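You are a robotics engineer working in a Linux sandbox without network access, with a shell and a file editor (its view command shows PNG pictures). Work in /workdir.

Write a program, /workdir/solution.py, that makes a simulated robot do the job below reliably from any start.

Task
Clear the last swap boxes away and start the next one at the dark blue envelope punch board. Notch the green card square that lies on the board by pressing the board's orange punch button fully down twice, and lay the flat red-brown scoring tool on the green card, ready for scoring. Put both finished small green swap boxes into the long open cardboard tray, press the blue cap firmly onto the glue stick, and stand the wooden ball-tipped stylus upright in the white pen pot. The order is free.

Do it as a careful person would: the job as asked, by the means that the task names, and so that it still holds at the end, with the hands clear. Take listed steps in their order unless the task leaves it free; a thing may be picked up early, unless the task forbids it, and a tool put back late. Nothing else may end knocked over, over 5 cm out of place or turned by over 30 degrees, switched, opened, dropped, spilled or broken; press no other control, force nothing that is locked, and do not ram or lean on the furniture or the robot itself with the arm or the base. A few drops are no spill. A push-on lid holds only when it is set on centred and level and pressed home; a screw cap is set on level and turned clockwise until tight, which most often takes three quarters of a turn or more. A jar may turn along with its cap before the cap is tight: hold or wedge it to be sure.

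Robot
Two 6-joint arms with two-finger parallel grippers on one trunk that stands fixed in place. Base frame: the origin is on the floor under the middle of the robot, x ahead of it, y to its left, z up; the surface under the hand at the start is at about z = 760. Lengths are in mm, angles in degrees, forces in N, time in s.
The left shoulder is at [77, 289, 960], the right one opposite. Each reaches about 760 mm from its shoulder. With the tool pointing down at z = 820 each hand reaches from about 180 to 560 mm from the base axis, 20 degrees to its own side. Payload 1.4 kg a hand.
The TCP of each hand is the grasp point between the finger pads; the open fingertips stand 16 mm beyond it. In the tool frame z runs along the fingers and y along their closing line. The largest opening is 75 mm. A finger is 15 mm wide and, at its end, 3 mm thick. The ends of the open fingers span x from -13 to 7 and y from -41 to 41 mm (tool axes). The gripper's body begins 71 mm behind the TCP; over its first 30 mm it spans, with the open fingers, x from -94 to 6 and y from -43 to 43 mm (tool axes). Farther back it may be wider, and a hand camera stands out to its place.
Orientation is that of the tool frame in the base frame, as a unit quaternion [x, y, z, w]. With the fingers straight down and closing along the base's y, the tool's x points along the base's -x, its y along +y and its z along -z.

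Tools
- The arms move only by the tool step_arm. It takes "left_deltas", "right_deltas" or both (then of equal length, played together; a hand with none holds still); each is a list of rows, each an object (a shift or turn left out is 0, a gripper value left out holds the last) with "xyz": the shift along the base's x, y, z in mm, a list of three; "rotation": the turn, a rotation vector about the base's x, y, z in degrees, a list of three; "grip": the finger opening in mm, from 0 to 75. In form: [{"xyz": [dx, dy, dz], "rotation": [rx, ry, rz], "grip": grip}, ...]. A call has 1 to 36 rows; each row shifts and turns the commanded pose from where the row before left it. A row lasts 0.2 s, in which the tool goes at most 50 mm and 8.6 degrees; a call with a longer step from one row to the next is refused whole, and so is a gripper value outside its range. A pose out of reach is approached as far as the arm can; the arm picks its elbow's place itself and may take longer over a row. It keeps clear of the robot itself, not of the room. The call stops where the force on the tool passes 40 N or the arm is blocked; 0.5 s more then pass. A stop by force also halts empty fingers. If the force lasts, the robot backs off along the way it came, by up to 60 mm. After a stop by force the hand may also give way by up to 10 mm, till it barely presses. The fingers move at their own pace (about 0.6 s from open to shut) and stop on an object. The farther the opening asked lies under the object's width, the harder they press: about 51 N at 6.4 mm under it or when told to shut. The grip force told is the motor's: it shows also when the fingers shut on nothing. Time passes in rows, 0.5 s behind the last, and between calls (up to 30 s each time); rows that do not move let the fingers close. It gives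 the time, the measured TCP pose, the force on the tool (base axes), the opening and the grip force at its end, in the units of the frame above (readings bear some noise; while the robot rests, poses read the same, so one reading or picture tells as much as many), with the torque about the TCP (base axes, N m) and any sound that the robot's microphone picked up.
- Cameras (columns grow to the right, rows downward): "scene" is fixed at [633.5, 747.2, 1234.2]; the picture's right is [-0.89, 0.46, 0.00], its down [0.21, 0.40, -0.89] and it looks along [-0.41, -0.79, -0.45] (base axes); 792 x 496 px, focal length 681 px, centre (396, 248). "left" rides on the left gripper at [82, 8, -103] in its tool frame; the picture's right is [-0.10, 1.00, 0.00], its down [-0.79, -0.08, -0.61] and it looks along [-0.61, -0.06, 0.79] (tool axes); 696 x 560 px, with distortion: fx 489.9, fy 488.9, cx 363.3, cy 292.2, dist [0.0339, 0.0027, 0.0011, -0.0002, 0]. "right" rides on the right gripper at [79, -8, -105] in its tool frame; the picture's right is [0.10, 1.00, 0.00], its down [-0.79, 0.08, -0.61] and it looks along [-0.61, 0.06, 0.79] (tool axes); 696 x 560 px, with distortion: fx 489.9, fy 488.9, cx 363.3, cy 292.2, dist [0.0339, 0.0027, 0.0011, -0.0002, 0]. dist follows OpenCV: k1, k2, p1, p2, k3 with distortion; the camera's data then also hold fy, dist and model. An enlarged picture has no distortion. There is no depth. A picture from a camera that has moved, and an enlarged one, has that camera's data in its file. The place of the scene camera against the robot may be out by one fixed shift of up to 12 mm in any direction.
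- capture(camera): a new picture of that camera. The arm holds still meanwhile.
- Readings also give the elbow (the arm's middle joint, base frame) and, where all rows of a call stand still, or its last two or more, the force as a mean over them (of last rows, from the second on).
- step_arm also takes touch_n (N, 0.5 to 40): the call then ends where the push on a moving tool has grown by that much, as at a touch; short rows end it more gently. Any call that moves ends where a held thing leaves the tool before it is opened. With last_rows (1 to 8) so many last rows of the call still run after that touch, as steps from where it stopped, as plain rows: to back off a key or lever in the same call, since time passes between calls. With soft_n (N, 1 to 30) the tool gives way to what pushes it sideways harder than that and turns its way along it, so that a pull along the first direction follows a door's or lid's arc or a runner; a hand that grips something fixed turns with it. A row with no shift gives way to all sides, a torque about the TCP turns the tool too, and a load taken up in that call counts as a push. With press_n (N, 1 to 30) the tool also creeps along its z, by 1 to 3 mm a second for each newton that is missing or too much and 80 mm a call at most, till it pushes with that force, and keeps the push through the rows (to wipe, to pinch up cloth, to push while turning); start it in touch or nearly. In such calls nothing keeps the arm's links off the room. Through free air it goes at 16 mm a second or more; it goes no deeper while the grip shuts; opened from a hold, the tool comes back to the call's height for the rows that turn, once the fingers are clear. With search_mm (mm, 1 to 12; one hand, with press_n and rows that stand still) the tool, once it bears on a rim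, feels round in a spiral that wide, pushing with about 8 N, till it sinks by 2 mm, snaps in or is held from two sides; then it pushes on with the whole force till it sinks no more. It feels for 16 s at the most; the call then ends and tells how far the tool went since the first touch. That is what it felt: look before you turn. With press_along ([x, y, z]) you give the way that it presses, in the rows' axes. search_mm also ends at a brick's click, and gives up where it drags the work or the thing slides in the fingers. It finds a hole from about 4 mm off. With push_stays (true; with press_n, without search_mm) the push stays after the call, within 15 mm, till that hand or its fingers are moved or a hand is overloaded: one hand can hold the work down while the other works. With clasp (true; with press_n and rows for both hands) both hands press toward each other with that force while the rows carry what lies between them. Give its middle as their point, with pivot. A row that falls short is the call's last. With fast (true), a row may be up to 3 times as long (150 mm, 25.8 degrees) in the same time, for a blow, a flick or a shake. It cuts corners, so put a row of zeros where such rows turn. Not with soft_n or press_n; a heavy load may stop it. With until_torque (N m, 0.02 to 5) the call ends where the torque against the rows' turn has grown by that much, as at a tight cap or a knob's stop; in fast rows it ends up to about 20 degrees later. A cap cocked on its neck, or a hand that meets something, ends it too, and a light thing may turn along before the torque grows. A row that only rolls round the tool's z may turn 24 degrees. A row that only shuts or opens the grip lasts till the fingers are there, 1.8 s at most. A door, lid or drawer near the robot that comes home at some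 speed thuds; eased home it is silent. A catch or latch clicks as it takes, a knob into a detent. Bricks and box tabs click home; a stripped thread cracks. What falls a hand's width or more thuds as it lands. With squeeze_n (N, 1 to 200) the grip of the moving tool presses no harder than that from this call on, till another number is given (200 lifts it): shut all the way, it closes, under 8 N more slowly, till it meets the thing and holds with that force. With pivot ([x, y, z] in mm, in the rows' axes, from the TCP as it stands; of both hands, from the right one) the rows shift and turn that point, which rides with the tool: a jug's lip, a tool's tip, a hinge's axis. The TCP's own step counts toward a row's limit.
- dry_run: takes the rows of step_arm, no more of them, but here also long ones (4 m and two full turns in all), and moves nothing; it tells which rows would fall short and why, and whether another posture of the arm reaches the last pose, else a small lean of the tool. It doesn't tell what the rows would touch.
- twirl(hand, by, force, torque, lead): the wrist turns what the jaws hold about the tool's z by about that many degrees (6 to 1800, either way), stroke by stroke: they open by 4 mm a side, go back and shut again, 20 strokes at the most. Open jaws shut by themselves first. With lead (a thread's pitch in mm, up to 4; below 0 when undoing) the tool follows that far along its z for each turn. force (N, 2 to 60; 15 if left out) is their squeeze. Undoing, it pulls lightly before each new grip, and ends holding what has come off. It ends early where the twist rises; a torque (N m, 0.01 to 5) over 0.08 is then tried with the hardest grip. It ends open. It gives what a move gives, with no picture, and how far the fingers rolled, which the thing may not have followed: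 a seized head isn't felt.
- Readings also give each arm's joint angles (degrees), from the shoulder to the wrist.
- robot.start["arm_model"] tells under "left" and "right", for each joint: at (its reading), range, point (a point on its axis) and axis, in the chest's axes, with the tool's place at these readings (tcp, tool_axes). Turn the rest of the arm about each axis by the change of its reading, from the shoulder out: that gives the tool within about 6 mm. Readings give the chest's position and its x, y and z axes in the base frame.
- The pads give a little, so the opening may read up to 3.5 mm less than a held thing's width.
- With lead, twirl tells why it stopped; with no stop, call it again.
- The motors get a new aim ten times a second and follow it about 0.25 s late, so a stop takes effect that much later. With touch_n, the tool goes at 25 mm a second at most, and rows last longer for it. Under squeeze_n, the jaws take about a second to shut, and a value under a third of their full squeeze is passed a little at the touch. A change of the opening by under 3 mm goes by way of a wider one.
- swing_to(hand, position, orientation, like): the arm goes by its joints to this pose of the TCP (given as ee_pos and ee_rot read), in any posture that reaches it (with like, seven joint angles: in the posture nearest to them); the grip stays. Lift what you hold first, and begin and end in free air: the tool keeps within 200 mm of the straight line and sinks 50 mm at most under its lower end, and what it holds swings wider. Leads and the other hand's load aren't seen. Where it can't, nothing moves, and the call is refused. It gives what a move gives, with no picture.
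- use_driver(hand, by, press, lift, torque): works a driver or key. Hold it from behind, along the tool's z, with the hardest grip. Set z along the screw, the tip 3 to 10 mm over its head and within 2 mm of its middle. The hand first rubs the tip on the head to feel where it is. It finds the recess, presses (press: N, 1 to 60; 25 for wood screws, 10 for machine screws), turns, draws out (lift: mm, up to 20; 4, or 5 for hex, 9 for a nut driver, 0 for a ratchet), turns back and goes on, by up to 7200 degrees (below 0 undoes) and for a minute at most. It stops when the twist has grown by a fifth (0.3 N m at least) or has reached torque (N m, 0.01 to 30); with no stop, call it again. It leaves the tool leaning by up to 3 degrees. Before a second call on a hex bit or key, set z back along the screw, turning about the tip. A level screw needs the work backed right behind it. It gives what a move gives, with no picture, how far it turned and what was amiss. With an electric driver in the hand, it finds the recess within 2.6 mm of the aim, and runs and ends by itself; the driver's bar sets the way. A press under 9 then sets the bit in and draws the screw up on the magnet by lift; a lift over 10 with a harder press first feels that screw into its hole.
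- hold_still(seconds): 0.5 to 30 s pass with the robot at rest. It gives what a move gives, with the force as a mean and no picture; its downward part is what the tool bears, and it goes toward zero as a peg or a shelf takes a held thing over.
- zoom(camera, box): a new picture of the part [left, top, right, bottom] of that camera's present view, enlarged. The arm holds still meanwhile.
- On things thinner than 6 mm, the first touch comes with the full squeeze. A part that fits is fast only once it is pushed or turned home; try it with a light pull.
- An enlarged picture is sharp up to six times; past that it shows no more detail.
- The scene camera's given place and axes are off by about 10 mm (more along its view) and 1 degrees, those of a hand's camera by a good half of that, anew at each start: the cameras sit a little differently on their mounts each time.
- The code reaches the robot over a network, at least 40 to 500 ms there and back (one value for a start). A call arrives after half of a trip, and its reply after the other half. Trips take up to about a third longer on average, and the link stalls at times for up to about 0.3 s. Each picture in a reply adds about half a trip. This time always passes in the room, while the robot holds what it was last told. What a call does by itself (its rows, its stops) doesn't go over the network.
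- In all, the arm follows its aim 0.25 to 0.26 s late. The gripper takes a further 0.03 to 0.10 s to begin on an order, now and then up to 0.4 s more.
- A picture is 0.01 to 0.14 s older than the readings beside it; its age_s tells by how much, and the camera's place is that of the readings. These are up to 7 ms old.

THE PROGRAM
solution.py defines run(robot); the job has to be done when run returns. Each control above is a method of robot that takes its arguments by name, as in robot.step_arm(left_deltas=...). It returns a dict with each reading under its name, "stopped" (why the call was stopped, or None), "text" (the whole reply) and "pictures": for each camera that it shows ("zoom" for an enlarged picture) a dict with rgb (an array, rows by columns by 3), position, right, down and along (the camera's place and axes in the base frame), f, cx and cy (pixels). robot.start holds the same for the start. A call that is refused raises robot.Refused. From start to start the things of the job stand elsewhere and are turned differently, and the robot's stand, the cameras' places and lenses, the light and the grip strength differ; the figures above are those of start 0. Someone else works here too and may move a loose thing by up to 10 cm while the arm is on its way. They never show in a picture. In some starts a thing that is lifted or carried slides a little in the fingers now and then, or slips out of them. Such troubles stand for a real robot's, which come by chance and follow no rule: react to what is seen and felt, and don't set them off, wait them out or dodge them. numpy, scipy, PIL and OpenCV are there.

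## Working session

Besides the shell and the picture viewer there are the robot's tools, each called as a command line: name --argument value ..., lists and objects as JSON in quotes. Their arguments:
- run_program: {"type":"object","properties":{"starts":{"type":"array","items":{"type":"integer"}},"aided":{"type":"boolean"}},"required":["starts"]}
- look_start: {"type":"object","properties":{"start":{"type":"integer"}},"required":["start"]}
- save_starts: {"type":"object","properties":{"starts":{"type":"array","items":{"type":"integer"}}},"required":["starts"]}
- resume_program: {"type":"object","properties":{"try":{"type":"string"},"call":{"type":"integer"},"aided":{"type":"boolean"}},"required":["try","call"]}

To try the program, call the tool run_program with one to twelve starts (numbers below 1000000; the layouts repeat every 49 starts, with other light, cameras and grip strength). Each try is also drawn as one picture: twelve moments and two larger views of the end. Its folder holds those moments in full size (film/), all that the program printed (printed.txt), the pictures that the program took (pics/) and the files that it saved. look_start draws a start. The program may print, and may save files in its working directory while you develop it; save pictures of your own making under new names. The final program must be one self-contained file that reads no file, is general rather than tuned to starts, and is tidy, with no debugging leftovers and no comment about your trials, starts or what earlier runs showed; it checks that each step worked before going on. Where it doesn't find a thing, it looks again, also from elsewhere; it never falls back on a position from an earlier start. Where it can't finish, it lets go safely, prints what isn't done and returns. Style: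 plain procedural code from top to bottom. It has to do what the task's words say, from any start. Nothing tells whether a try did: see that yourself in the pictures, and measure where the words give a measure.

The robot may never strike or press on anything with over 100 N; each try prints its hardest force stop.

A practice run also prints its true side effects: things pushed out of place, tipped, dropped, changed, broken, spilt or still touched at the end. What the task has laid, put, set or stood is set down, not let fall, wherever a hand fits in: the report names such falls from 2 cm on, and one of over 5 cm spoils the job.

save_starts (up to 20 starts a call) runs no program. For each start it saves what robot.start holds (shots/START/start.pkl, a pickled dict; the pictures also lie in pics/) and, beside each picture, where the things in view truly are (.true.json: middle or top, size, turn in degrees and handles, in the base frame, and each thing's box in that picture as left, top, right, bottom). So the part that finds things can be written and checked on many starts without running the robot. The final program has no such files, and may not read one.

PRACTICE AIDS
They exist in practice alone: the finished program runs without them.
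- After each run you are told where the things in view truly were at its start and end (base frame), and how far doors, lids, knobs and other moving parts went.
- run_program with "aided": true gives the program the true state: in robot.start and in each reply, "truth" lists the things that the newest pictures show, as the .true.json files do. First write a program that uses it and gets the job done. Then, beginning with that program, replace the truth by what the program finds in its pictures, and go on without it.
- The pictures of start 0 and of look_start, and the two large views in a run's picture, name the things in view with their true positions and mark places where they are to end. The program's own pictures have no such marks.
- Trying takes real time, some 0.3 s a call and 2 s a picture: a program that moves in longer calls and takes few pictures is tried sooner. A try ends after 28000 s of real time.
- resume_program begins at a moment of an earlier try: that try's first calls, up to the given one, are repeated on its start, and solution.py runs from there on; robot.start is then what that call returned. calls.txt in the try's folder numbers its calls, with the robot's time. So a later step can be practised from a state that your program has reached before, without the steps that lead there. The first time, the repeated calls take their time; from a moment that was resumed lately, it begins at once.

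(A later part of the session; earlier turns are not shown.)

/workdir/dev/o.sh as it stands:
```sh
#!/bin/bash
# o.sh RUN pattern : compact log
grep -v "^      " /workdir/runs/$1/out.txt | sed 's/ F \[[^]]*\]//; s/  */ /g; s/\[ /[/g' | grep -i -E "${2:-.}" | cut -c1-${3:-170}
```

run_program --starts '[149,156,164,174,180,185,154,161]'

```text
start 149: the program ran to its end; ended at 528 s after 315 calls; force stops 0; side effects: none; picture: runs/055_start149/film.png
truly, at the start (base frame, mm): orange punch button middle [399.0, 0.0, 787.0], slid to -0.0 (shut 0.0, open 8.0); swap box middle [549.0, 165.0, 773.0], turned -90.0 degrees; cardboard tray top [301.0, 285.0, 764.0], turned -100.0 degrees; swap box middle [549.0, 75.0, 773.0], turned -90.0 degrees; glue stick middle [549.0, -35.0, 804.0], turned -90.0 degrees; scoring tool middle [300.0, -249.0, 763.0], turned 137.0 degrees; card square middle [335.0, 0.0, 768.0]; ball stylus middle [395.0, -406.0, 764.0], turned -166.0 degrees; pen pot top [440.0, -195.0, 764.0], turned -90.0 degrees; pen pot middle [440.0, -195.0, 809.0], turned -90.0 degrees; envelope punch board middle [341.0, -1.0, 771.0], turned -90.0 degrees; cardboard tray middle [301.0, 285.0, 774.0], turned -100.0 degrees; glue stick cap middle [550.0, -120.0, 778.0], turned -90.0 degrees; circle punch lever middle [547.0, -326.0, 802.0], turned to -0.0 degrees (shut 0.0, open 7.0); circle punch middle [554.0, -325.0, 775.0], turned -86.0 degrees; card square middle [554.0, 336.0, 763.0]
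truly, at the end (base frame, mm): orange punch button middle [400.0, 0.0, 787.0], slid to -0.0 (shut 0.0, open 8.0); swap box middle [311.0, 328.0, 773.0], turned -51.0 degrees; swap box middle [295.0, 239.0, 773.0], turned -142.0 degrees; glue stick middle [549.0, -35.0, 804.0], turned -90.0 degrees; scoring tool middle [331.0, -1.0, 771.0], turned -96.0 degrees; card square middle [335.0, 0.0, 768.0]; ball stylus middle [464.0, -185.0, 817.0], turned -161.0 degrees; pen pot top [442.0, -193.0, 764.0], turned -89.0 degrees; cardboard tray middle [301.0, 285.0, 774.0], turned -100.0 degrees; pen pot middle [442.0, -193.0, 809.0], turned -89.0 degrees; circle punch lever middle [547.0, -326.0, 802.0], turned to -0.0 degrees (shut 0.0, open 7.0); envelope punch board middle [341.0, -1.0, 771.0], turned -90.0 degrees; glue stick cap middle [549.0, -35.0, 838.0], turned -47.0 degrees; card square middle [554.0, 336.0, 763.0]; circle punch middle [554.0, -325.0, 775.0], turned -86.0 degrees; heart punch lever middle [554.0, -434.0, 803.0], turned to -0.0 degrees (shut 0.0, open 7.0)
truly, parts that move: orange punch button slides from 0 (shut) to 8 (open) mm: -0 at the start, -0 to 8 on the way, -0 at the end; circle punch lever turns from 0 (shut) to 7 (open) degrees: -0 at the start, -0 to -0 on the way, -0 at the end; heart punch lever turns from 0 (shut) to 7 (open) degrees: -0 at the start, -0 to -0 on the way, -0 at the end; flower embosser lever turns from 0 (shut) to 7 (open) degrees: -0 at the start, -0 to -0 on the way, -0 at the end; kitchen scale tare button slides from 0 (shut) to 2 (open) mm: -0 at the start, -0 to -0 on the way, -0 at the end; green ink pad lid turns from 0 (shut) to 180 (open) degrees: -0 at the start, -0 to -0 on the way, -0 at the end
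cal [334.7  -2.6  -0.2 104.5] 0.64 [1.  1.1 1.3] [9, 9]
cal [334.9  -2.7  -0.2 104.5] 0.63 [1.1 1.1 1.3] [9, 9]

start 156: the program ran to its end; ended at 977 s after 575 calls; force stops 0; side effects: none; picture: runs/055_start156/film.png
truly, at the start (base frame, mm): orange punch button middle [399.0, 50.0, 787.0], slid to -0.0 (shut 0.0, open 8.0); swap box middle [549.0, 215.0, 773.0], turned -90.0 degrees; cardboard tray top [373.0, 297.0, 764.0], turned -91.0 degrees; swap box middle [549.0, 125.0, 773.0], turned -90.0 degrees; glue stick middle [549.0, 15.0, 804.0], turned -90.0 degrees; scoring tool middle [340.0, -168.0, 763.0], turned 104.0 degrees; card square middle [335.0, 50.0, 768.0]; ball stylus middle [474.0, -328.0, 764.0], turned 95.0 degrees; pen pot top [439.0, -183.0, 764.0], turned 90.0 degrees; pen pot middle [439.0, -183.0, 809.0], turned 90.0 degrees; envelope punch board middle [341.0, 49.0, 771.0], turned -90.0 degrees; glue stick cap middle [550.0, -70.0, 778.0], turned -90.0 degrees; cardboard tray middle [373.0, 297.0, 774.0], turned -91.0 degrees; circle punch lever middle [547.0, -276.0, 802.0], turned to -0.0 degrees (shut 0.0, open 7.0); circle punch middle [554.0, -275.0, 775.0], turned -86.0 degrees; heart punch lever middle [554.0, -384.0, 803.0], turned to -0.0 degrees (shut 0.0, open 7.0)
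truly, at the end (base frame, mm): orange punch button middle [399.0, 50.0, 787.0], slid to -0.0 (shut 0.0, open 8.0); swap box middle [375.0, 343.0, 773.0], turned 159.0 degrees; cardboard tray top [373.0, 297.0, 764.0], turned -91.0 degrees; swap box middle [373.0, 253.0, 773.0], turned -141.0 degrees; glue stick middle [549.0, 14.0, 804.0], turned -90.0 degrees; scoring tool middle [330.0, 51.0, 771.0], turned 59.0 degrees; card square middle [335.0, 50.0, 768.0]; ball stylus middle [451.0, -204.0, 816.0], turned 129.0 degrees; pen pot top [441.0, -186.0, 764.0], turned 90.0 degrees; pen pot middle [441.0, -186.0, 809.0], turned 90.0 degrees; cardboard tray middle [373.0, 297.0, 774.0], turned -91.0 degrees; envelope punch board middle [341.0, 49.0, 771.0], turned -90.0 degrees; circle punch lever middle [547.0, -276.0, 802.0], turned to -0.0 degrees (shut 0.0, open 7.0); circle punch middle [554.0, -275.0, 775.0], turned -86.0 degrees; heart punch lever middle [554.0, -384.0, 803.0], turned to -0.0 degrees (shut 0.0, open 7.0); glue stick cap middle [549.0, 14.0, 838.0], turned -70.0 degrees
truly, parts that move: orange punch button slides from 0 (shut) to 8 (open) mm: -0 at the start, -0 to 8 on the way, -0 at the end; circle punch lever turns from 0 (shut) to 7 (open) degrees: -0 at the start, -0 to -0 on the way, -0 at the end; heart punch lever turns from 0 (shut) to 7 (open) degrees: -0 at the start, -0 to -0 on the way, -0 at the end; flower embosser lever turns from 0 (shut) to 7 (open) degrees: -0 at the start, -0 to -0 on the way, -0 at the end; kitchen scale tare button slides from 0 (shut) to 2 (open) mm: -0 at the start, -0 to -0 on the way, -0 at the end; green ink pad lid turns from 0 (shut) to 180 (open) degrees: -0 at the start, -0 to -0 on the way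, -0 at the end
cal [336.   50.   -0.  104.2] 0.58 [1.  1.  1.1] [9, 9]
cal [336.1  50.   -0.  104.2] 0.56 [1.  1.  1.1] [9, 9]
move thing: the fingers met something on their way down to the stylus
move thing: the fingers met something on their way down to the stylus
move thing: the fingers met something on their way down to the stylus
move thing: the fingers met something on their way down to the stylus
move thing: the fingers met something on their way down to the stylus
move thing: the fingers met something on their way down to the stylus
move thing: the fingers met something on their way down to the stylus
move thing: the fingers met something on their way down to the stylus

start 164: the program ran to its end; ended at 543 s after 365 calls; force stops 0; side effects: none; picture: runs/055_start164/film.png
truly, at the start (base frame, mm): orange punch button middle [349.0, 50.0, 787.0], slid to -0.0 (shut 0.0, open 8.0); swap box middle [499.0, 215.0, 773.0], turned -90.0 degrees; cardboard tray top [315.0, 321.0, 764.0], turned 105.0 degrees; swap box middle [499.0, 125.0, 773.0], turned -90.0 degrees; glue stick middle [499.0, 15.0, 804.0], turned -90.0 degrees; scoring tool middle [286.0, -170.0, 763.0], turned 59.0 degrees; card square middle [285.0, 50.0, 768.0]; ball stylus middle [384.0, -250.0, 764.0], turned 31.0 degrees; pen pot top [390.0, -145.0, 764.0], turned -90.0 degrees; pen pot middle [390.0, -145.0, 809.0], turned -90.0 degrees; envelope punch board middle [291.0, 49.0, 771.0], turned -90.0 degrees; glue stick cap middle [500.0, -70.0, 778.0], turned -90.0 degrees; circle punch lever middle [497.0, -276.0, 802.0], turned to -0.0 degrees (shut 0.0, open 7.0); cardboard tray middle [315.0, 321.0, 774.0], turned 105.0 degrees; circle punch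 middle [504.0, -275.0, 775.0], turned -86.0 degrees; heart punch lever middle [504.0, -384.0, 803.0], turned to -0.0 degrees (shut 0.0, open 7.0)
truly, at the end (base frame, mm): orange punch button middle [350.0, 50.0, 787.0], slid to -0.0 (shut 0.0, open 8.0); swap box middle [325.0, 280.0, 773.0], turned -155.0 degrees; swap box middle [305.0, 365.0, 773.0], turned -5.0 degrees; glue stick middle [500.0, 14.0, 804.0], turned -90.0 degrees; scoring tool middle [289.0, 35.0, 771.0], turned 121.0 degrees; card square middle [285.0, 50.0, 768.0]; ball stylus middle [404.0, -166.0, 817.0], turned 129.0 degrees; pen pot top [391.0, -146.0, 764.0], turned -90.0 degrees; pen pot middle [391.0, -146.0, 809.0], turned -90.0 degrees; cardboard tray middle [315.0, 321.0, 774.0], turned 105.0 degrees; circle punch lever middle [497.0, -276.0, 802.0], turned to -0.0 degrees (shut 0.0, open 7.0); envelope punch board middle [291.0, 49.0, 771.0], turned -90.0 degrees; circle punch middle [504.0, -275.0, 775.0], turned -86.0 degrees; heart punch lever middle [504.0, -384.0, 803.0], turned to -0.0 degrees (shut 0.0, open 7.0); glue stick cap middle [500.0, 14.0, 838.0], turned -96.0 degrees; card square middle [504.0, 386.0, 763.0]
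truly, parts that move: orange punch button slides from 0 (shut) to 8 (open) mm: -0 at the start, -0 to 8 on the way, -0 at the end; circle punch lever turns from 0 (shut) to 7 (open) degrees: -0 at the start, -0 to -0 on the way, -0 at the end; heart punch lever turns from 0 (shut) to 7 (open) degrees: -0 at the start, -0 to -0 on the way, -0 at the end; flower embosser lever turns from 0 (shut) to 7 (open) degrees: -0 at the start, -0 to -0 on the way, -0 at the end; kitchen scale tare button slides from 0 (shut) to 2 (open) mm: -0 at the start, -0 to -0 on the way, -0 at the end; green ink pad lid turns from 0 (shut) to 180 (open) degrees: -0 at the start, -0 to -0 on the way, -0 at the end
cal [285.8  50.5   0.  104.5] 0.74 [0.8 0.8 1. ] [9, 9]
cal [285.9  50.5   0.  104.5] 0.73 [0.8 0.8 1. ] [9, 9]

start 174: the program ran to its end; ended at 551 s after 304 calls; force stops 0; side effects: none; picture: runs/055_start174/film.png
truly, at the start (base frame, mm): orange punch button middle [449.0, 0.0, 787.0], slid to -0.0 (shut 0.0, open 8.0); swap box middle [599.0, 165.0, 773.0], turned -90.0 degrees; cardboard tray top [337.0, 250.0, 764.0], turned -154.0 degrees; swap box middle [599.0, 75.0, 773.0], turned -90.0 degrees; glue stick middle [599.0, -35.0, 804.0], turned -90.0 degrees; scoring tool middle [376.0, -238.0, 763.0], turned -56.0 degrees; card square middle [385.0, 0.0, 768.0]; ball stylus middle [418.0, -322.0, 764.0], turned 171.0 degrees; pen pot top [483.0, -243.0, 764.0], turned 179.0 degrees; envelope punch board middle [391.0, -1.0, 771.0], turned -90.0 degrees; cardboard tray middle [337.0, 250.0, 774.0], turned -154.0 degrees; pen pot middle [483.0, -243.0, 809.0], turned 179.0 degrees; glue stick cap middle [600.0, -120.0, 778.0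], turned -90.0 degrees; circle punch lever middle [597.0, -326.0, 802.0], turned to -0.0 degrees (shut 0.0, open 7.0); card square middle [604.0, 336.0, 763.0]; circle punch middle [603.0, -325.0, 775.0], turned -86.0 degrees
truly, at the end (base frame, mm): orange punch button middle [450.0, 0.0, 787.0], slid to -0.0 (shut 0.0, open 8.0); swap box middle [379.0, 273.0, 773.0], turned -103.0 degrees; cardboard tray top [338.0, 250.0, 764.0], turned -154.0 degrees; swap box middle [296.0, 231.0, 773.0], turned 166.0 degrees; glue stick middle [598.0, -36.0, 804.0], turned -89.0 degrees; scoring tool middle [382.0, -2.0, 771.0], turned -79.0 degrees; card square middle [385.0, 0.0, 768.0]; ball stylus middle [505.0, -242.0, 816.0], turned 173.0 degrees; pen pot top [483.0, -243.0, 764.0], turned 179.0 degrees; cardboard tray middle [338.0, 250.0, 774.0], turned -154.0 degrees; pen pot middle [483.0, -243.0, 809.0], turned 179.0 degrees; envelope punch board middle [391.0, -1.0, 771.0], turned -90.0 degrees; circle punch lever middle [597.0, -326.0, 802.0], turned to -0.0 degrees (shut 0.0, open 7.0); glue stick cap middle [598.0, -36.0, 838.0], turned -80.0 degrees; circle punch middle [603.0, -325.0, 775.0], turned -86.0 degrees; card square middle [604.0, 336.0, 763.0]
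truly, parts that move: orange punch button slides from 0 (shut) to 8 (open) mm: -0 at the start, -0 to 8 on the way, -0 at the end; circle punch lever turns from 0 (shut) to 7 (open) degrees: -0 at the start, -0 to -0 on the way, -0 at the end; kitchen scale tare button slides from 0 (shut) to 2 (open) mm: -0 at the start, -0 to -0 on the way, -0 at the end; heart punch lever turns from 0 (shut) to 7 (open) degrees: -0 at the start, -0 to -0 on the way, -0 at the end; flower embosser lever turns from 0 (shut) to 7 (open) degrees: -0 at the start, -0 to -0 on the way, -0 at the end
cal [385.8  -1.5  -0.  104.4] 0.6 [0.9 0.9 1. ] [9, 9]
cal [385.9  -1.5  -0.  104.4] 0.6 [0.8 0.9 0.9] [9, 9]

start 180: the program ran to its end; ended at 508 s after 326 calls; force stops 1, the hardest at 40 N; side effects: none; picture: runs/055_start180/film.png
truly, at the start (base frame, mm): orange punch button middle [399.0, 50.0, 787.0], slid to -0.0 (shut 0.0, open 8.0); swap box middle [549.0, 215.0, 773.0], turned -90.0 degrees; cardboard tray top [300.0, 334.0, 764.0], turned -108.0 degrees; swap box middle [549.0, 125.0, 773.0], turned -90.0 degrees; glue stick middle [549.0, 15.0, 804.0], turned -90.0 degrees; scoring tool middle [250.0, -218.0, 763.0], turned -151.0 degrees; card square middle [335.0, 50.0, 768.0]; ball stylus middle [435.0, -223.0, 764.0], turned -7.0 degrees; pen pot top [407.0, -152.0, 764.0], turned 8.0 degrees; pen pot middle [407.0, -152.0, 809.0], turned 8.0 degrees; envelope punch board middle [341.0, 49.0, 771.0], turned -90.0 degrees; cardboard tray middle [300.0, 334.0, 774.0], turned -108.0 degrees; glue stick cap middle [550.0, -70.0, 778.0], turned -90.0 degrees; circle punch lever middle [547.0, -276.0, 802.0], turned to -0.0 degrees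 (shut 0.0, open 7.0); circle punch middle [553.0, -275.0, 775.0], turned -86.0 degrees; heart punch lever middle [554.0, -385.0, 803.0], turned to -0.0 degrees (shut 0.0, open 7.0)
truly, at the end (base frame, mm): orange punch button middle [400.0, 50.0, 787.0], slid to -0.0 (shut 0.0, open 8.0); swap box middle [314.0, 376.0, 773.0], turned -48.0 degrees; cardboard tray top [301.0, 333.0, 764.0], turned -108.0 degrees; swap box middle [286.0, 292.0, 773.0], turned -38.0 degrees; glue stick middle [549.0, 13.0, 804.0], turned -90.0 degrees; scoring tool middle [330.0, 51.0, 771.0], turned -101.0 degrees; card square middle [335.0, 50.0, 768.0]; ball stylus middle [425.0, -172.0, 817.0], turned 125.0 degrees; pen pot top [409.0, -153.0, 764.0], turned 10.0 degrees; pen pot middle [409.0, -153.0, 809.0], turned 10.0 degrees; cardboard tray middle [301.0, 333.0, 774.0], turned -108.0 degrees; envelope punch board middle [341.0, 49.0, 771.0], turned -90.0 degrees; circle punch lever middle [547.0, -276.0, 802.0], turned to -0.0 degrees (shut 0.0, open 7.0); circle punch middle [553.0, -275.0, 775.0], turned -86.0 degrees; heart punch lever middle [554.0, -385.0, 803.0], turned to -0.0 degrees (shut 0.0, open 7.0); glue stick cap middle [549.0, 13.0, 838.0], turned -49.0 degrees
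truly, parts that move: orange punch button slides from 0 (shut) to 8 (open) mm: -0 at the start, -0 to 8 on the way, -0 at the end; circle punch lever turns from 0 (shut) to 7 (open) degrees: -0 at the start, -0 to -0 on the way, -0 at the end; heart punch lever turns from 0 (shut) to 7 (open) degrees: -0 at the start, -0 to -0 on the way, -0 at the end; flower embosser lever turns from 0 (shut) to 7 (open) degrees: -0 at the start, -0 to -0 on the way, -0 at the end; kitchen scale tare button slides from 0 (shut) to 2 (open) mm: -0 at the start, -0 to -0 on the way, -0 at the end; green ink pad lid turns from 0 (shut) to 180 (open) degrees: -0 at the start, -0 to -0 on the way, -0 at the end
cal [336.2  49.4   0.  104.2] 0.52 [0.9 0.9 1. ] [9, 9]
cal [336.2  49.4   0.  104.2] 0.54 [0.9 0.9 1. ] [9, 9]

start 185: the program ran to its end; ended at 490 s after 313 calls; force stops 1, the hardest at 40 N; side effects: none; picture: runs/055_start185/film.png
truly, at the start (base frame, mm): orange punch button middle [349.0, 50.0, 787.0], slid to -0.0 (shut 0.0, open 8.0); swap box middle [499.0, 215.0, 773.0], turned -90.0 degrees; cardboard tray top [299.0, 387.0, 764.0], turned 113.0 degrees; swap box middle [499.0, 125.0, 773.0], turned -90.0 degrees; glue stick middle [499.0, 15.0, 804.0], turned -90.0 degrees; scoring tool middle [237.0, -142.0, 763.0], turned -16.0 degrees; card square middle [285.0, 50.0, 768.0]; ball stylus middle [278.0, -261.0, 764.0], turned -145.0 degrees; pen pot top [380.0, -155.0, 764.0], turned -26.0 degrees; pen pot middle [380.0, -155.0, 809.0], turned -26.0 degrees; envelope punch board middle [291.0, 49.0, 771.0], turned -90.0 degrees; glue stick cap middle [500.0, -70.0, 778.0], turned -90.0 degrees; circle punch lever middle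 [497.0, -276.0, 802.0], turned to -0.0 degrees (shut 0.0, open 7.0); circle punch middle [503.0, -275.0, 775.0], turned -86.0 degrees; cardboard tray middle [299.0, 387.0, 774.0], turned 113.0 degrees; heart punch lever middle [504.0, -385.0, 803.0], turned to -0.0 degrees (shut 0.0, open 7.0)
truly, at the end (base frame, mm): orange punch button middle [349.0, 50.0, 787.0], slid to -0.0 (shut 0.0, open 8.0); swap box middle [311.0, 346.0, 773.0], turned -27.0 degrees; cardboard tray top [299.0, 387.0, 764.0], turned 113.0 degrees; swap box middle [278.0, 427.0, 773.0], turned -167.0 degrees; glue stick middle [499.0, 14.0, 804.0], turned -90.0 degrees; scoring tool middle [279.0, 49.0, 771.0], turned -62.0 degrees; card square middle [285.0, 50.0, 768.0]; ball stylus middle [392.0, -174.0, 817.0], turned 127.0 degrees; pen pot top [380.0, -155.0, 764.0], turned -26.0 degrees; pen pot middle [380.0, -155.0, 809.0], turned -26.0 degrees; cardboard tray middle [299.0, 387.0, 774.0], turned 113.0 degrees; circle punch lever middle [497.0, -276.0, 802.0], turned to -0.0 degrees (shut 0.0, open 7.0); envelope punch board middle [291.0, 49.0, 771.0], turned -90.0 degrees; circle punch middle [503.0, -275.0, 775.0], turned -86.0 degrees; heart punch lever middle [504.0, -385.0, 803.0], turned to -0.0 degrees (shut 0.0, open 7.0); glue stick cap middle [499.0, 14.0, 838.0], turned -60.0 degrees
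truly, parts that move: orange punch button slides from 0 (shut) to 8 (open) mm: -0 at the start, -0 to 8 on the way, -0 at the end; circle punch lever turns from 0 (shut) to 7 (open) degrees: -0 at the start, -0 to -0 on the way, -0 at the end; heart punch lever turns from 0 (shut) to 7 (open) degrees: -0 at the start, -0 to -0 on the way, -0 at the end; flower embosser lever turns from 0 (shut) to 7 (open) degrees: -0 at the start, -0 to -0 on the way, -0 at the end; kitchen scale tare button slides from 0 (shut) to 2 (open) mm: -0 at the start, -0 to -0 on the way, -0 at the end
cal [281.5  47.3  -0.1 104.1] 0.53 [0.9 1.  1.1] [9, 8]
cal [281.5  47.3  -0.2 104.1] 0.56 [0.9 1.  1.2] [9, 9]

start 154: the program ran to its end; ended at 484 s after 308 calls; force stops 0; side effects: none; picture: runs/055_start154/film.png
truly, at the start (base frame, mm): orange punch button middle [449.0, 50.0, 787.0], slid to -0.0 (shut 0.0, open 8.0); swap box middle [599.0, 215.0, 773.0], turned -90.0 degrees; cardboard tray top [364.0, 412.0, 764.0], turned -128.0 degrees; swap box middle [599.0, 125.0, 773.0], turned -90.0 degrees; glue stick middle [599.0, 15.0, 804.0], turned -90.0 degrees; scoring tool middle [318.0, -228.0, 763.0], turned -126.0 degrees; card square middle [385.0, 50.0, 768.0]; ball stylus middle [448.0, -280.0, 764.0], turned 35.0 degrees; pen pot top [466.0, -171.0, 764.0], turned 8.0 degrees; envelope punch board middle [391.0, 49.0, 771.0], turned -90.0 degrees; pen pot middle [466.0, -171.0, 809.0], turned 8.0 degrees; cardboard tray middle [364.0, 412.0, 774.0], turned -128.0 degrees; glue stick cap middle [600.0, -70.0, 778.0], turned -90.0 degrees; circle punch lever middle [597.0, -276.0, 802.0], turned to -0.0 degrees (shut 0.0, open 7.0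); circle punch middle [603.0, -275.0, 775.0], turned -86.0 degrees; card square middle [604.0, 386.0, 763.0]
truly, at the end (base frame, mm): orange punch button middle [450.0, 50.0, 787.0], slid to -0.0 (shut 0.0, open 8.0); swap box middle [394.0, 447.0, 773.0], turned -67.0 degrees; cardboard tray top [365.0, 412.0, 764.0], turned -128.0 degrees; swap box middle [339.0, 375.0, 773.0], turned -68.0 degrees; glue stick middle [599.0, 15.0, 804.0], turned -90.0 degrees; scoring tool middle [379.0, 49.0, 771.0], turned -73.0 degrees; card square middle [385.0, 50.0, 768.0]; ball stylus middle [480.0, -191.0, 817.0], turned 138.0 degrees; pen pot top [466.0, -171.0, 764.0], turned 8.0 degrees; pen pot middle [466.0, -171.0, 809.0], turned 8.0 degrees; cardboard tray middle [365.0, 412.0, 774.0], turned -128.0 degrees; envelope punch board middle [391.0, 49.0, 771.0], turned -90.0 degrees; circle punch lever middle [597.0, -276.0, 802.0], turned to -0.0 degrees (shut 0.0, open 7.0); circle punch middle [603.0, -275.0, 775.0], turned -86.0 degrees; heart punch lever middle [604.0, -385.0, 803.0], turned to -0.0 degrees (shut 0.0, open 7.0); glue stick cap middle [599.0, 15.0, 838.0], turned -60.0 degrees
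truly, parts that move: orange punch button slides from 0 (shut) to 8 (open) mm: -0 at the start, -0 to 8 on the way, -0 at the end; circle punch lever turns from 0 (shut) to 7 (open) degrees: -0 at the start, -0 to -0 on the way, -0 at the end; heart punch lever turns from 0 (shut) to 7 (open) degrees: -0 at the start, -0 to -0 on the way, -0 at the end; flower embosser lever turns from 0 (shut) to 7 (open) degrees: -0 at the start, -0 to -0 on the way, -0 at the end; kitchen scale tare button slides from 0 (shut) to 2 (open) mm: -0 at the start, -0 to -0 on the way, -0 at the end
cal [384.8  50.6   0.1 104.1] 0.67 [1.1 1.2 1.5] [9, 9]
cal [384.9  50.6   0.1 104.1] 0.68 [1.1 1.2 1.5] [9, 9]

start 161: the program ran to its end; ended at 480 s after 318 calls; force stops 1, the hardest at 40 N; side effects: none; picture: runs/055_start161/film.png
truly, at the start (base frame, mm): orange punch button middle [399.0, 0.0, 787.0], slid to -0.0 (shut 0.0, open 8.0); swap box middle [549.0, 165.0, 773.0], turned -90.0 degrees; cardboard tray top [344.0, 319.0, 764.0], turned -119.0 degrees; swap box middle [549.0, 75.0, 773.0], turned -90.0 degrees; glue stick middle [549.0, -35.0, 804.0], turned -90.0 degrees; scoring tool middle [350.0, -222.0, 763.0], turned -117.0 degrees; card square middle [335.0, 0.0, 768.0]; ball stylus middle [401.0, -371.0, 764.0], turned -166.0 degrees; pen pot top [440.0, -195.0, 764.0], turned -90.0 degrees; pen pot middle [440.0, -195.0, 809.0], turned -90.0 degrees; envelope punch board middle [341.0, -1.0, 771.0], turned -90.0 degrees; glue stick cap middle [550.0, -120.0, 778.0], turned -90.0 degrees; circle punch lever middle [547.0, -326.0, 802.0], turned to -0.0 degrees (shut 0.0, open 7.0); cardboard tray middle [344.0, 319.0, 774.0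], turned -119.0 degrees; circle punch middle [554.0, -325.0, 775.0], turned -86.0 degrees; heart punch lever middle [554.0, -434.0, 803.0], turned to -0.0 degrees (shut 0.0, open 7.0)
truly, at the end (base frame, mm): orange punch button middle [400.0, 0.0, 787.0], slid to -0.0 (shut 0.0, open 8.0); swap box middle [370.0, 357.0, 773.0], turned -59.0 degrees; cardboard tray top [344.0, 319.0, 764.0], turned -119.0 degrees; swap box middle [326.0, 279.0, 773.0], turned -70.0 degrees; glue stick middle [548.0, -35.0, 804.0], turned -90.0 degrees; scoring tool middle [333.0, -3.0, 771.0], turned 118.0 degrees; card square middle [335.0, 0.0, 768.0]; ball stylus middle [460.0, -187.0, 816.0], turned -159.0 degrees; pen pot top [441.0, -194.0, 764.0], turned -90.0 degrees; pen pot middle [441.0, -194.0, 809.0], turned -90.0 degrees; cardboard tray middle [344.0, 319.0, 774.0], turned -119.0 degrees; circle punch lever middle [547.0, -326.0, 802.0], turned to -0.0 degrees (shut 0.0, open 7.0); envelope punch board middle [341.0, -1.0, 771.0], turned -90.0 degrees; circle punch middle [554.0, -325.0, 775.0], turned -86.0 degrees; glue stick cap middle [548.0, -35.0, 838.0], turned -49.0 degrees; card square middle [554.0, 336.0, 763.0]
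truly, parts that move: orange punch button slides from 0 (shut) to 8 (open) mm: -0 at the start, -0 to 8 on the way, -0 at the end; circle punch lever turns from 0 (shut) to 7 (open) degrees: -0 at the start, -0 to -0 on the way, -0 at the end; heart punch lever turns from 0 (shut) to 7 (open) degrees: -0 at the start, -0 to -0 on the way, -0 at the end; flower embosser lever turns from 0 (shut) to 7 (open) degrees: -0 at the start, -0 to -0 on the way, -0 at the end; kitchen scale tare button slides from 0 (shut) to 2 (open) mm: -0 at the start, -0 to -0 on the way, -0 at the end
cal [334.9   4.2  -0.3 104.5] 0.59 [0.8 0.8 1.3] [9, 9]
cal [334.8   4.2  -0.3 104.5] 0.58 [0.8 0.8 1.3] [9, 9]
```

```bash
cd /workdir; ls dev; bash dev/o.sh 055_start156 "at stylus|TROUBLE|shut" 220
```

```text
__pycache__
abs.pkl
aided.py
ba.py
ba2.py
ba_an.py
build.py
colours.py
core.py
core_c3.py
core_c5.py
core_c6.py
core_c7.py
core_c9b.py
core_old.py
data.py
final.py
fitmodel.py
head.txt
lib.py
load.py
mkclut.py
mkds.py
mkjob.py
montage.py
o.sh
pics.py
pnp.py
replay.pkl
replay.py
show.py
sight.py
sight_c4.py
sight_c5.py
sight_c6.py
sight_c7.py
sight_c9b.py
steps.py
steps_c3.py
steps_c5.py
steps_c6.py
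steps_c7.py
steps_c9a.py
steps_c9b.py
sv
t_abs.py
t_abs2.py
t_axis.py
t_c2.py
t_c3.py
t_cal.py
t_calres.py
t_calway.py
t_cap.py
t_card.py
t_card0.py
t_clut.py
t_cov.py
t_dry.py
t_dry2.py
t_fr.py
t_fr2.py
t_hand.py
t_hover.py
t_kp.py
t_lead.py
t_lev.py
t_marg.py
t_marg2.py
t_match.py
t_move.py
t_peck.py
t_perch.py
t_perch2.py
t_plan.py
t_pot.py
t_pot2.py
t_single.py
t_stick.py
t_stock.py
t_sty.py
t_tip.py
t_truth.py
t_truth2.py
truth.py
vw.py
wrapper.py
x_peck.py
x_sty.py
176 l shut first box [-2. 0. 19.7 0. 0. 0. 0. 52. -0. ] [551.2 213.7 782.4] o 35.6 
218 l shut second box [0. 4.4 21.5 270. 16. 0. 0. 70. -0. ] [544.7 126.7 782.6] o 52.8 
263 r shut cap [-5.6 -1. 27.7 10. 36. 0. 0. 41.5 0. ] [543.8 -74.2 790.6] o 24.2 
356 r at stylus 2.4953518307167997 [473.5 -330.4 781.1] o 23.1 
362 r shut stylus [-2. 2.7 18.6 0. 0. -14. 0. 23. -0. ] [470.2 -330. 779.4] o 8.1 
418 l at stylus 7.9747788995880455 [306.7 -82. 786.1] o 22.8 
418 l TROUBLE move_thing ['stylus'] the fingers met something on their way down to the stylus [306.7 -82. 786.1] o 22.8 
445 l at stylus 7.7379151319863695 [306.4 -82.6 785.9] o 22.5 
445 l TROUBLE move_thing ['stylus'] the fingers met something on their way down to the stylus [306.4 -82.6 785.9] o 22.5 
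473 l at stylus 7.889825122108846 [302.2 -78.6 786. ] o 36.4 
473 l TROUBLE move_thing ['stylus'] the fingers met something on their way down to the stylus [302.2 -78.6 786. ] o 36.4 
496 l at stylus 8.252448566723615 [304.3 -75.3 785. ] o 23.0 
496 l TROUBLE move_thing ['stylus'] the fingers met something on their way down to the stylus [304.3 -75.3 785. ] o 23.0 
526 r shut tool [-7. 0. 16.7 0. 0. 0. 0. 34. -0. ] [344.7 -175.7 778. ] o 16.4 
763 l at stylus 7.088228823405757 [315. -91.4 785.2] o 51.3 
763 l TROUBLE move_thing ['stylus'] the fingers met something on their way down to the stylus [315. -91.4 785.2] o 51.3 
794 l at stylus 7.955900174662929 [307.2 -88.7 785.5] o 37.9 
794 l TROUBLE move_thing ['stylus'] the fingers met something on their way down to the stylus [307.2 -88.7 785.5] o 37.9 
818 l at stylus 7.868541770731781 [316.6 -54.4 784.6] o 22.9 
818 l TROUBLE move_thing ['stylus'] the fingers met something on their way down to the stylus [316.6 -54.4 784.6] o 22.9 
848 l at stylus 8.36843583164341 [291.9 -78.5 785.1] o 51.2 
848 l TROUBLE move_thing ['stylus'] the fingers met something on their way down to the stylus [291.9 -78.5 785.1] o 51.2 
885 l at stylus 1.5536301704287325 [304.3 -81.7 788.8] o 37.4 
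896 l shut stylus [-34.3 1.4 19.2 180. -12. 7. 7. 37. -0. ] [301.2 -81.2 786.8] o 6.7 
```

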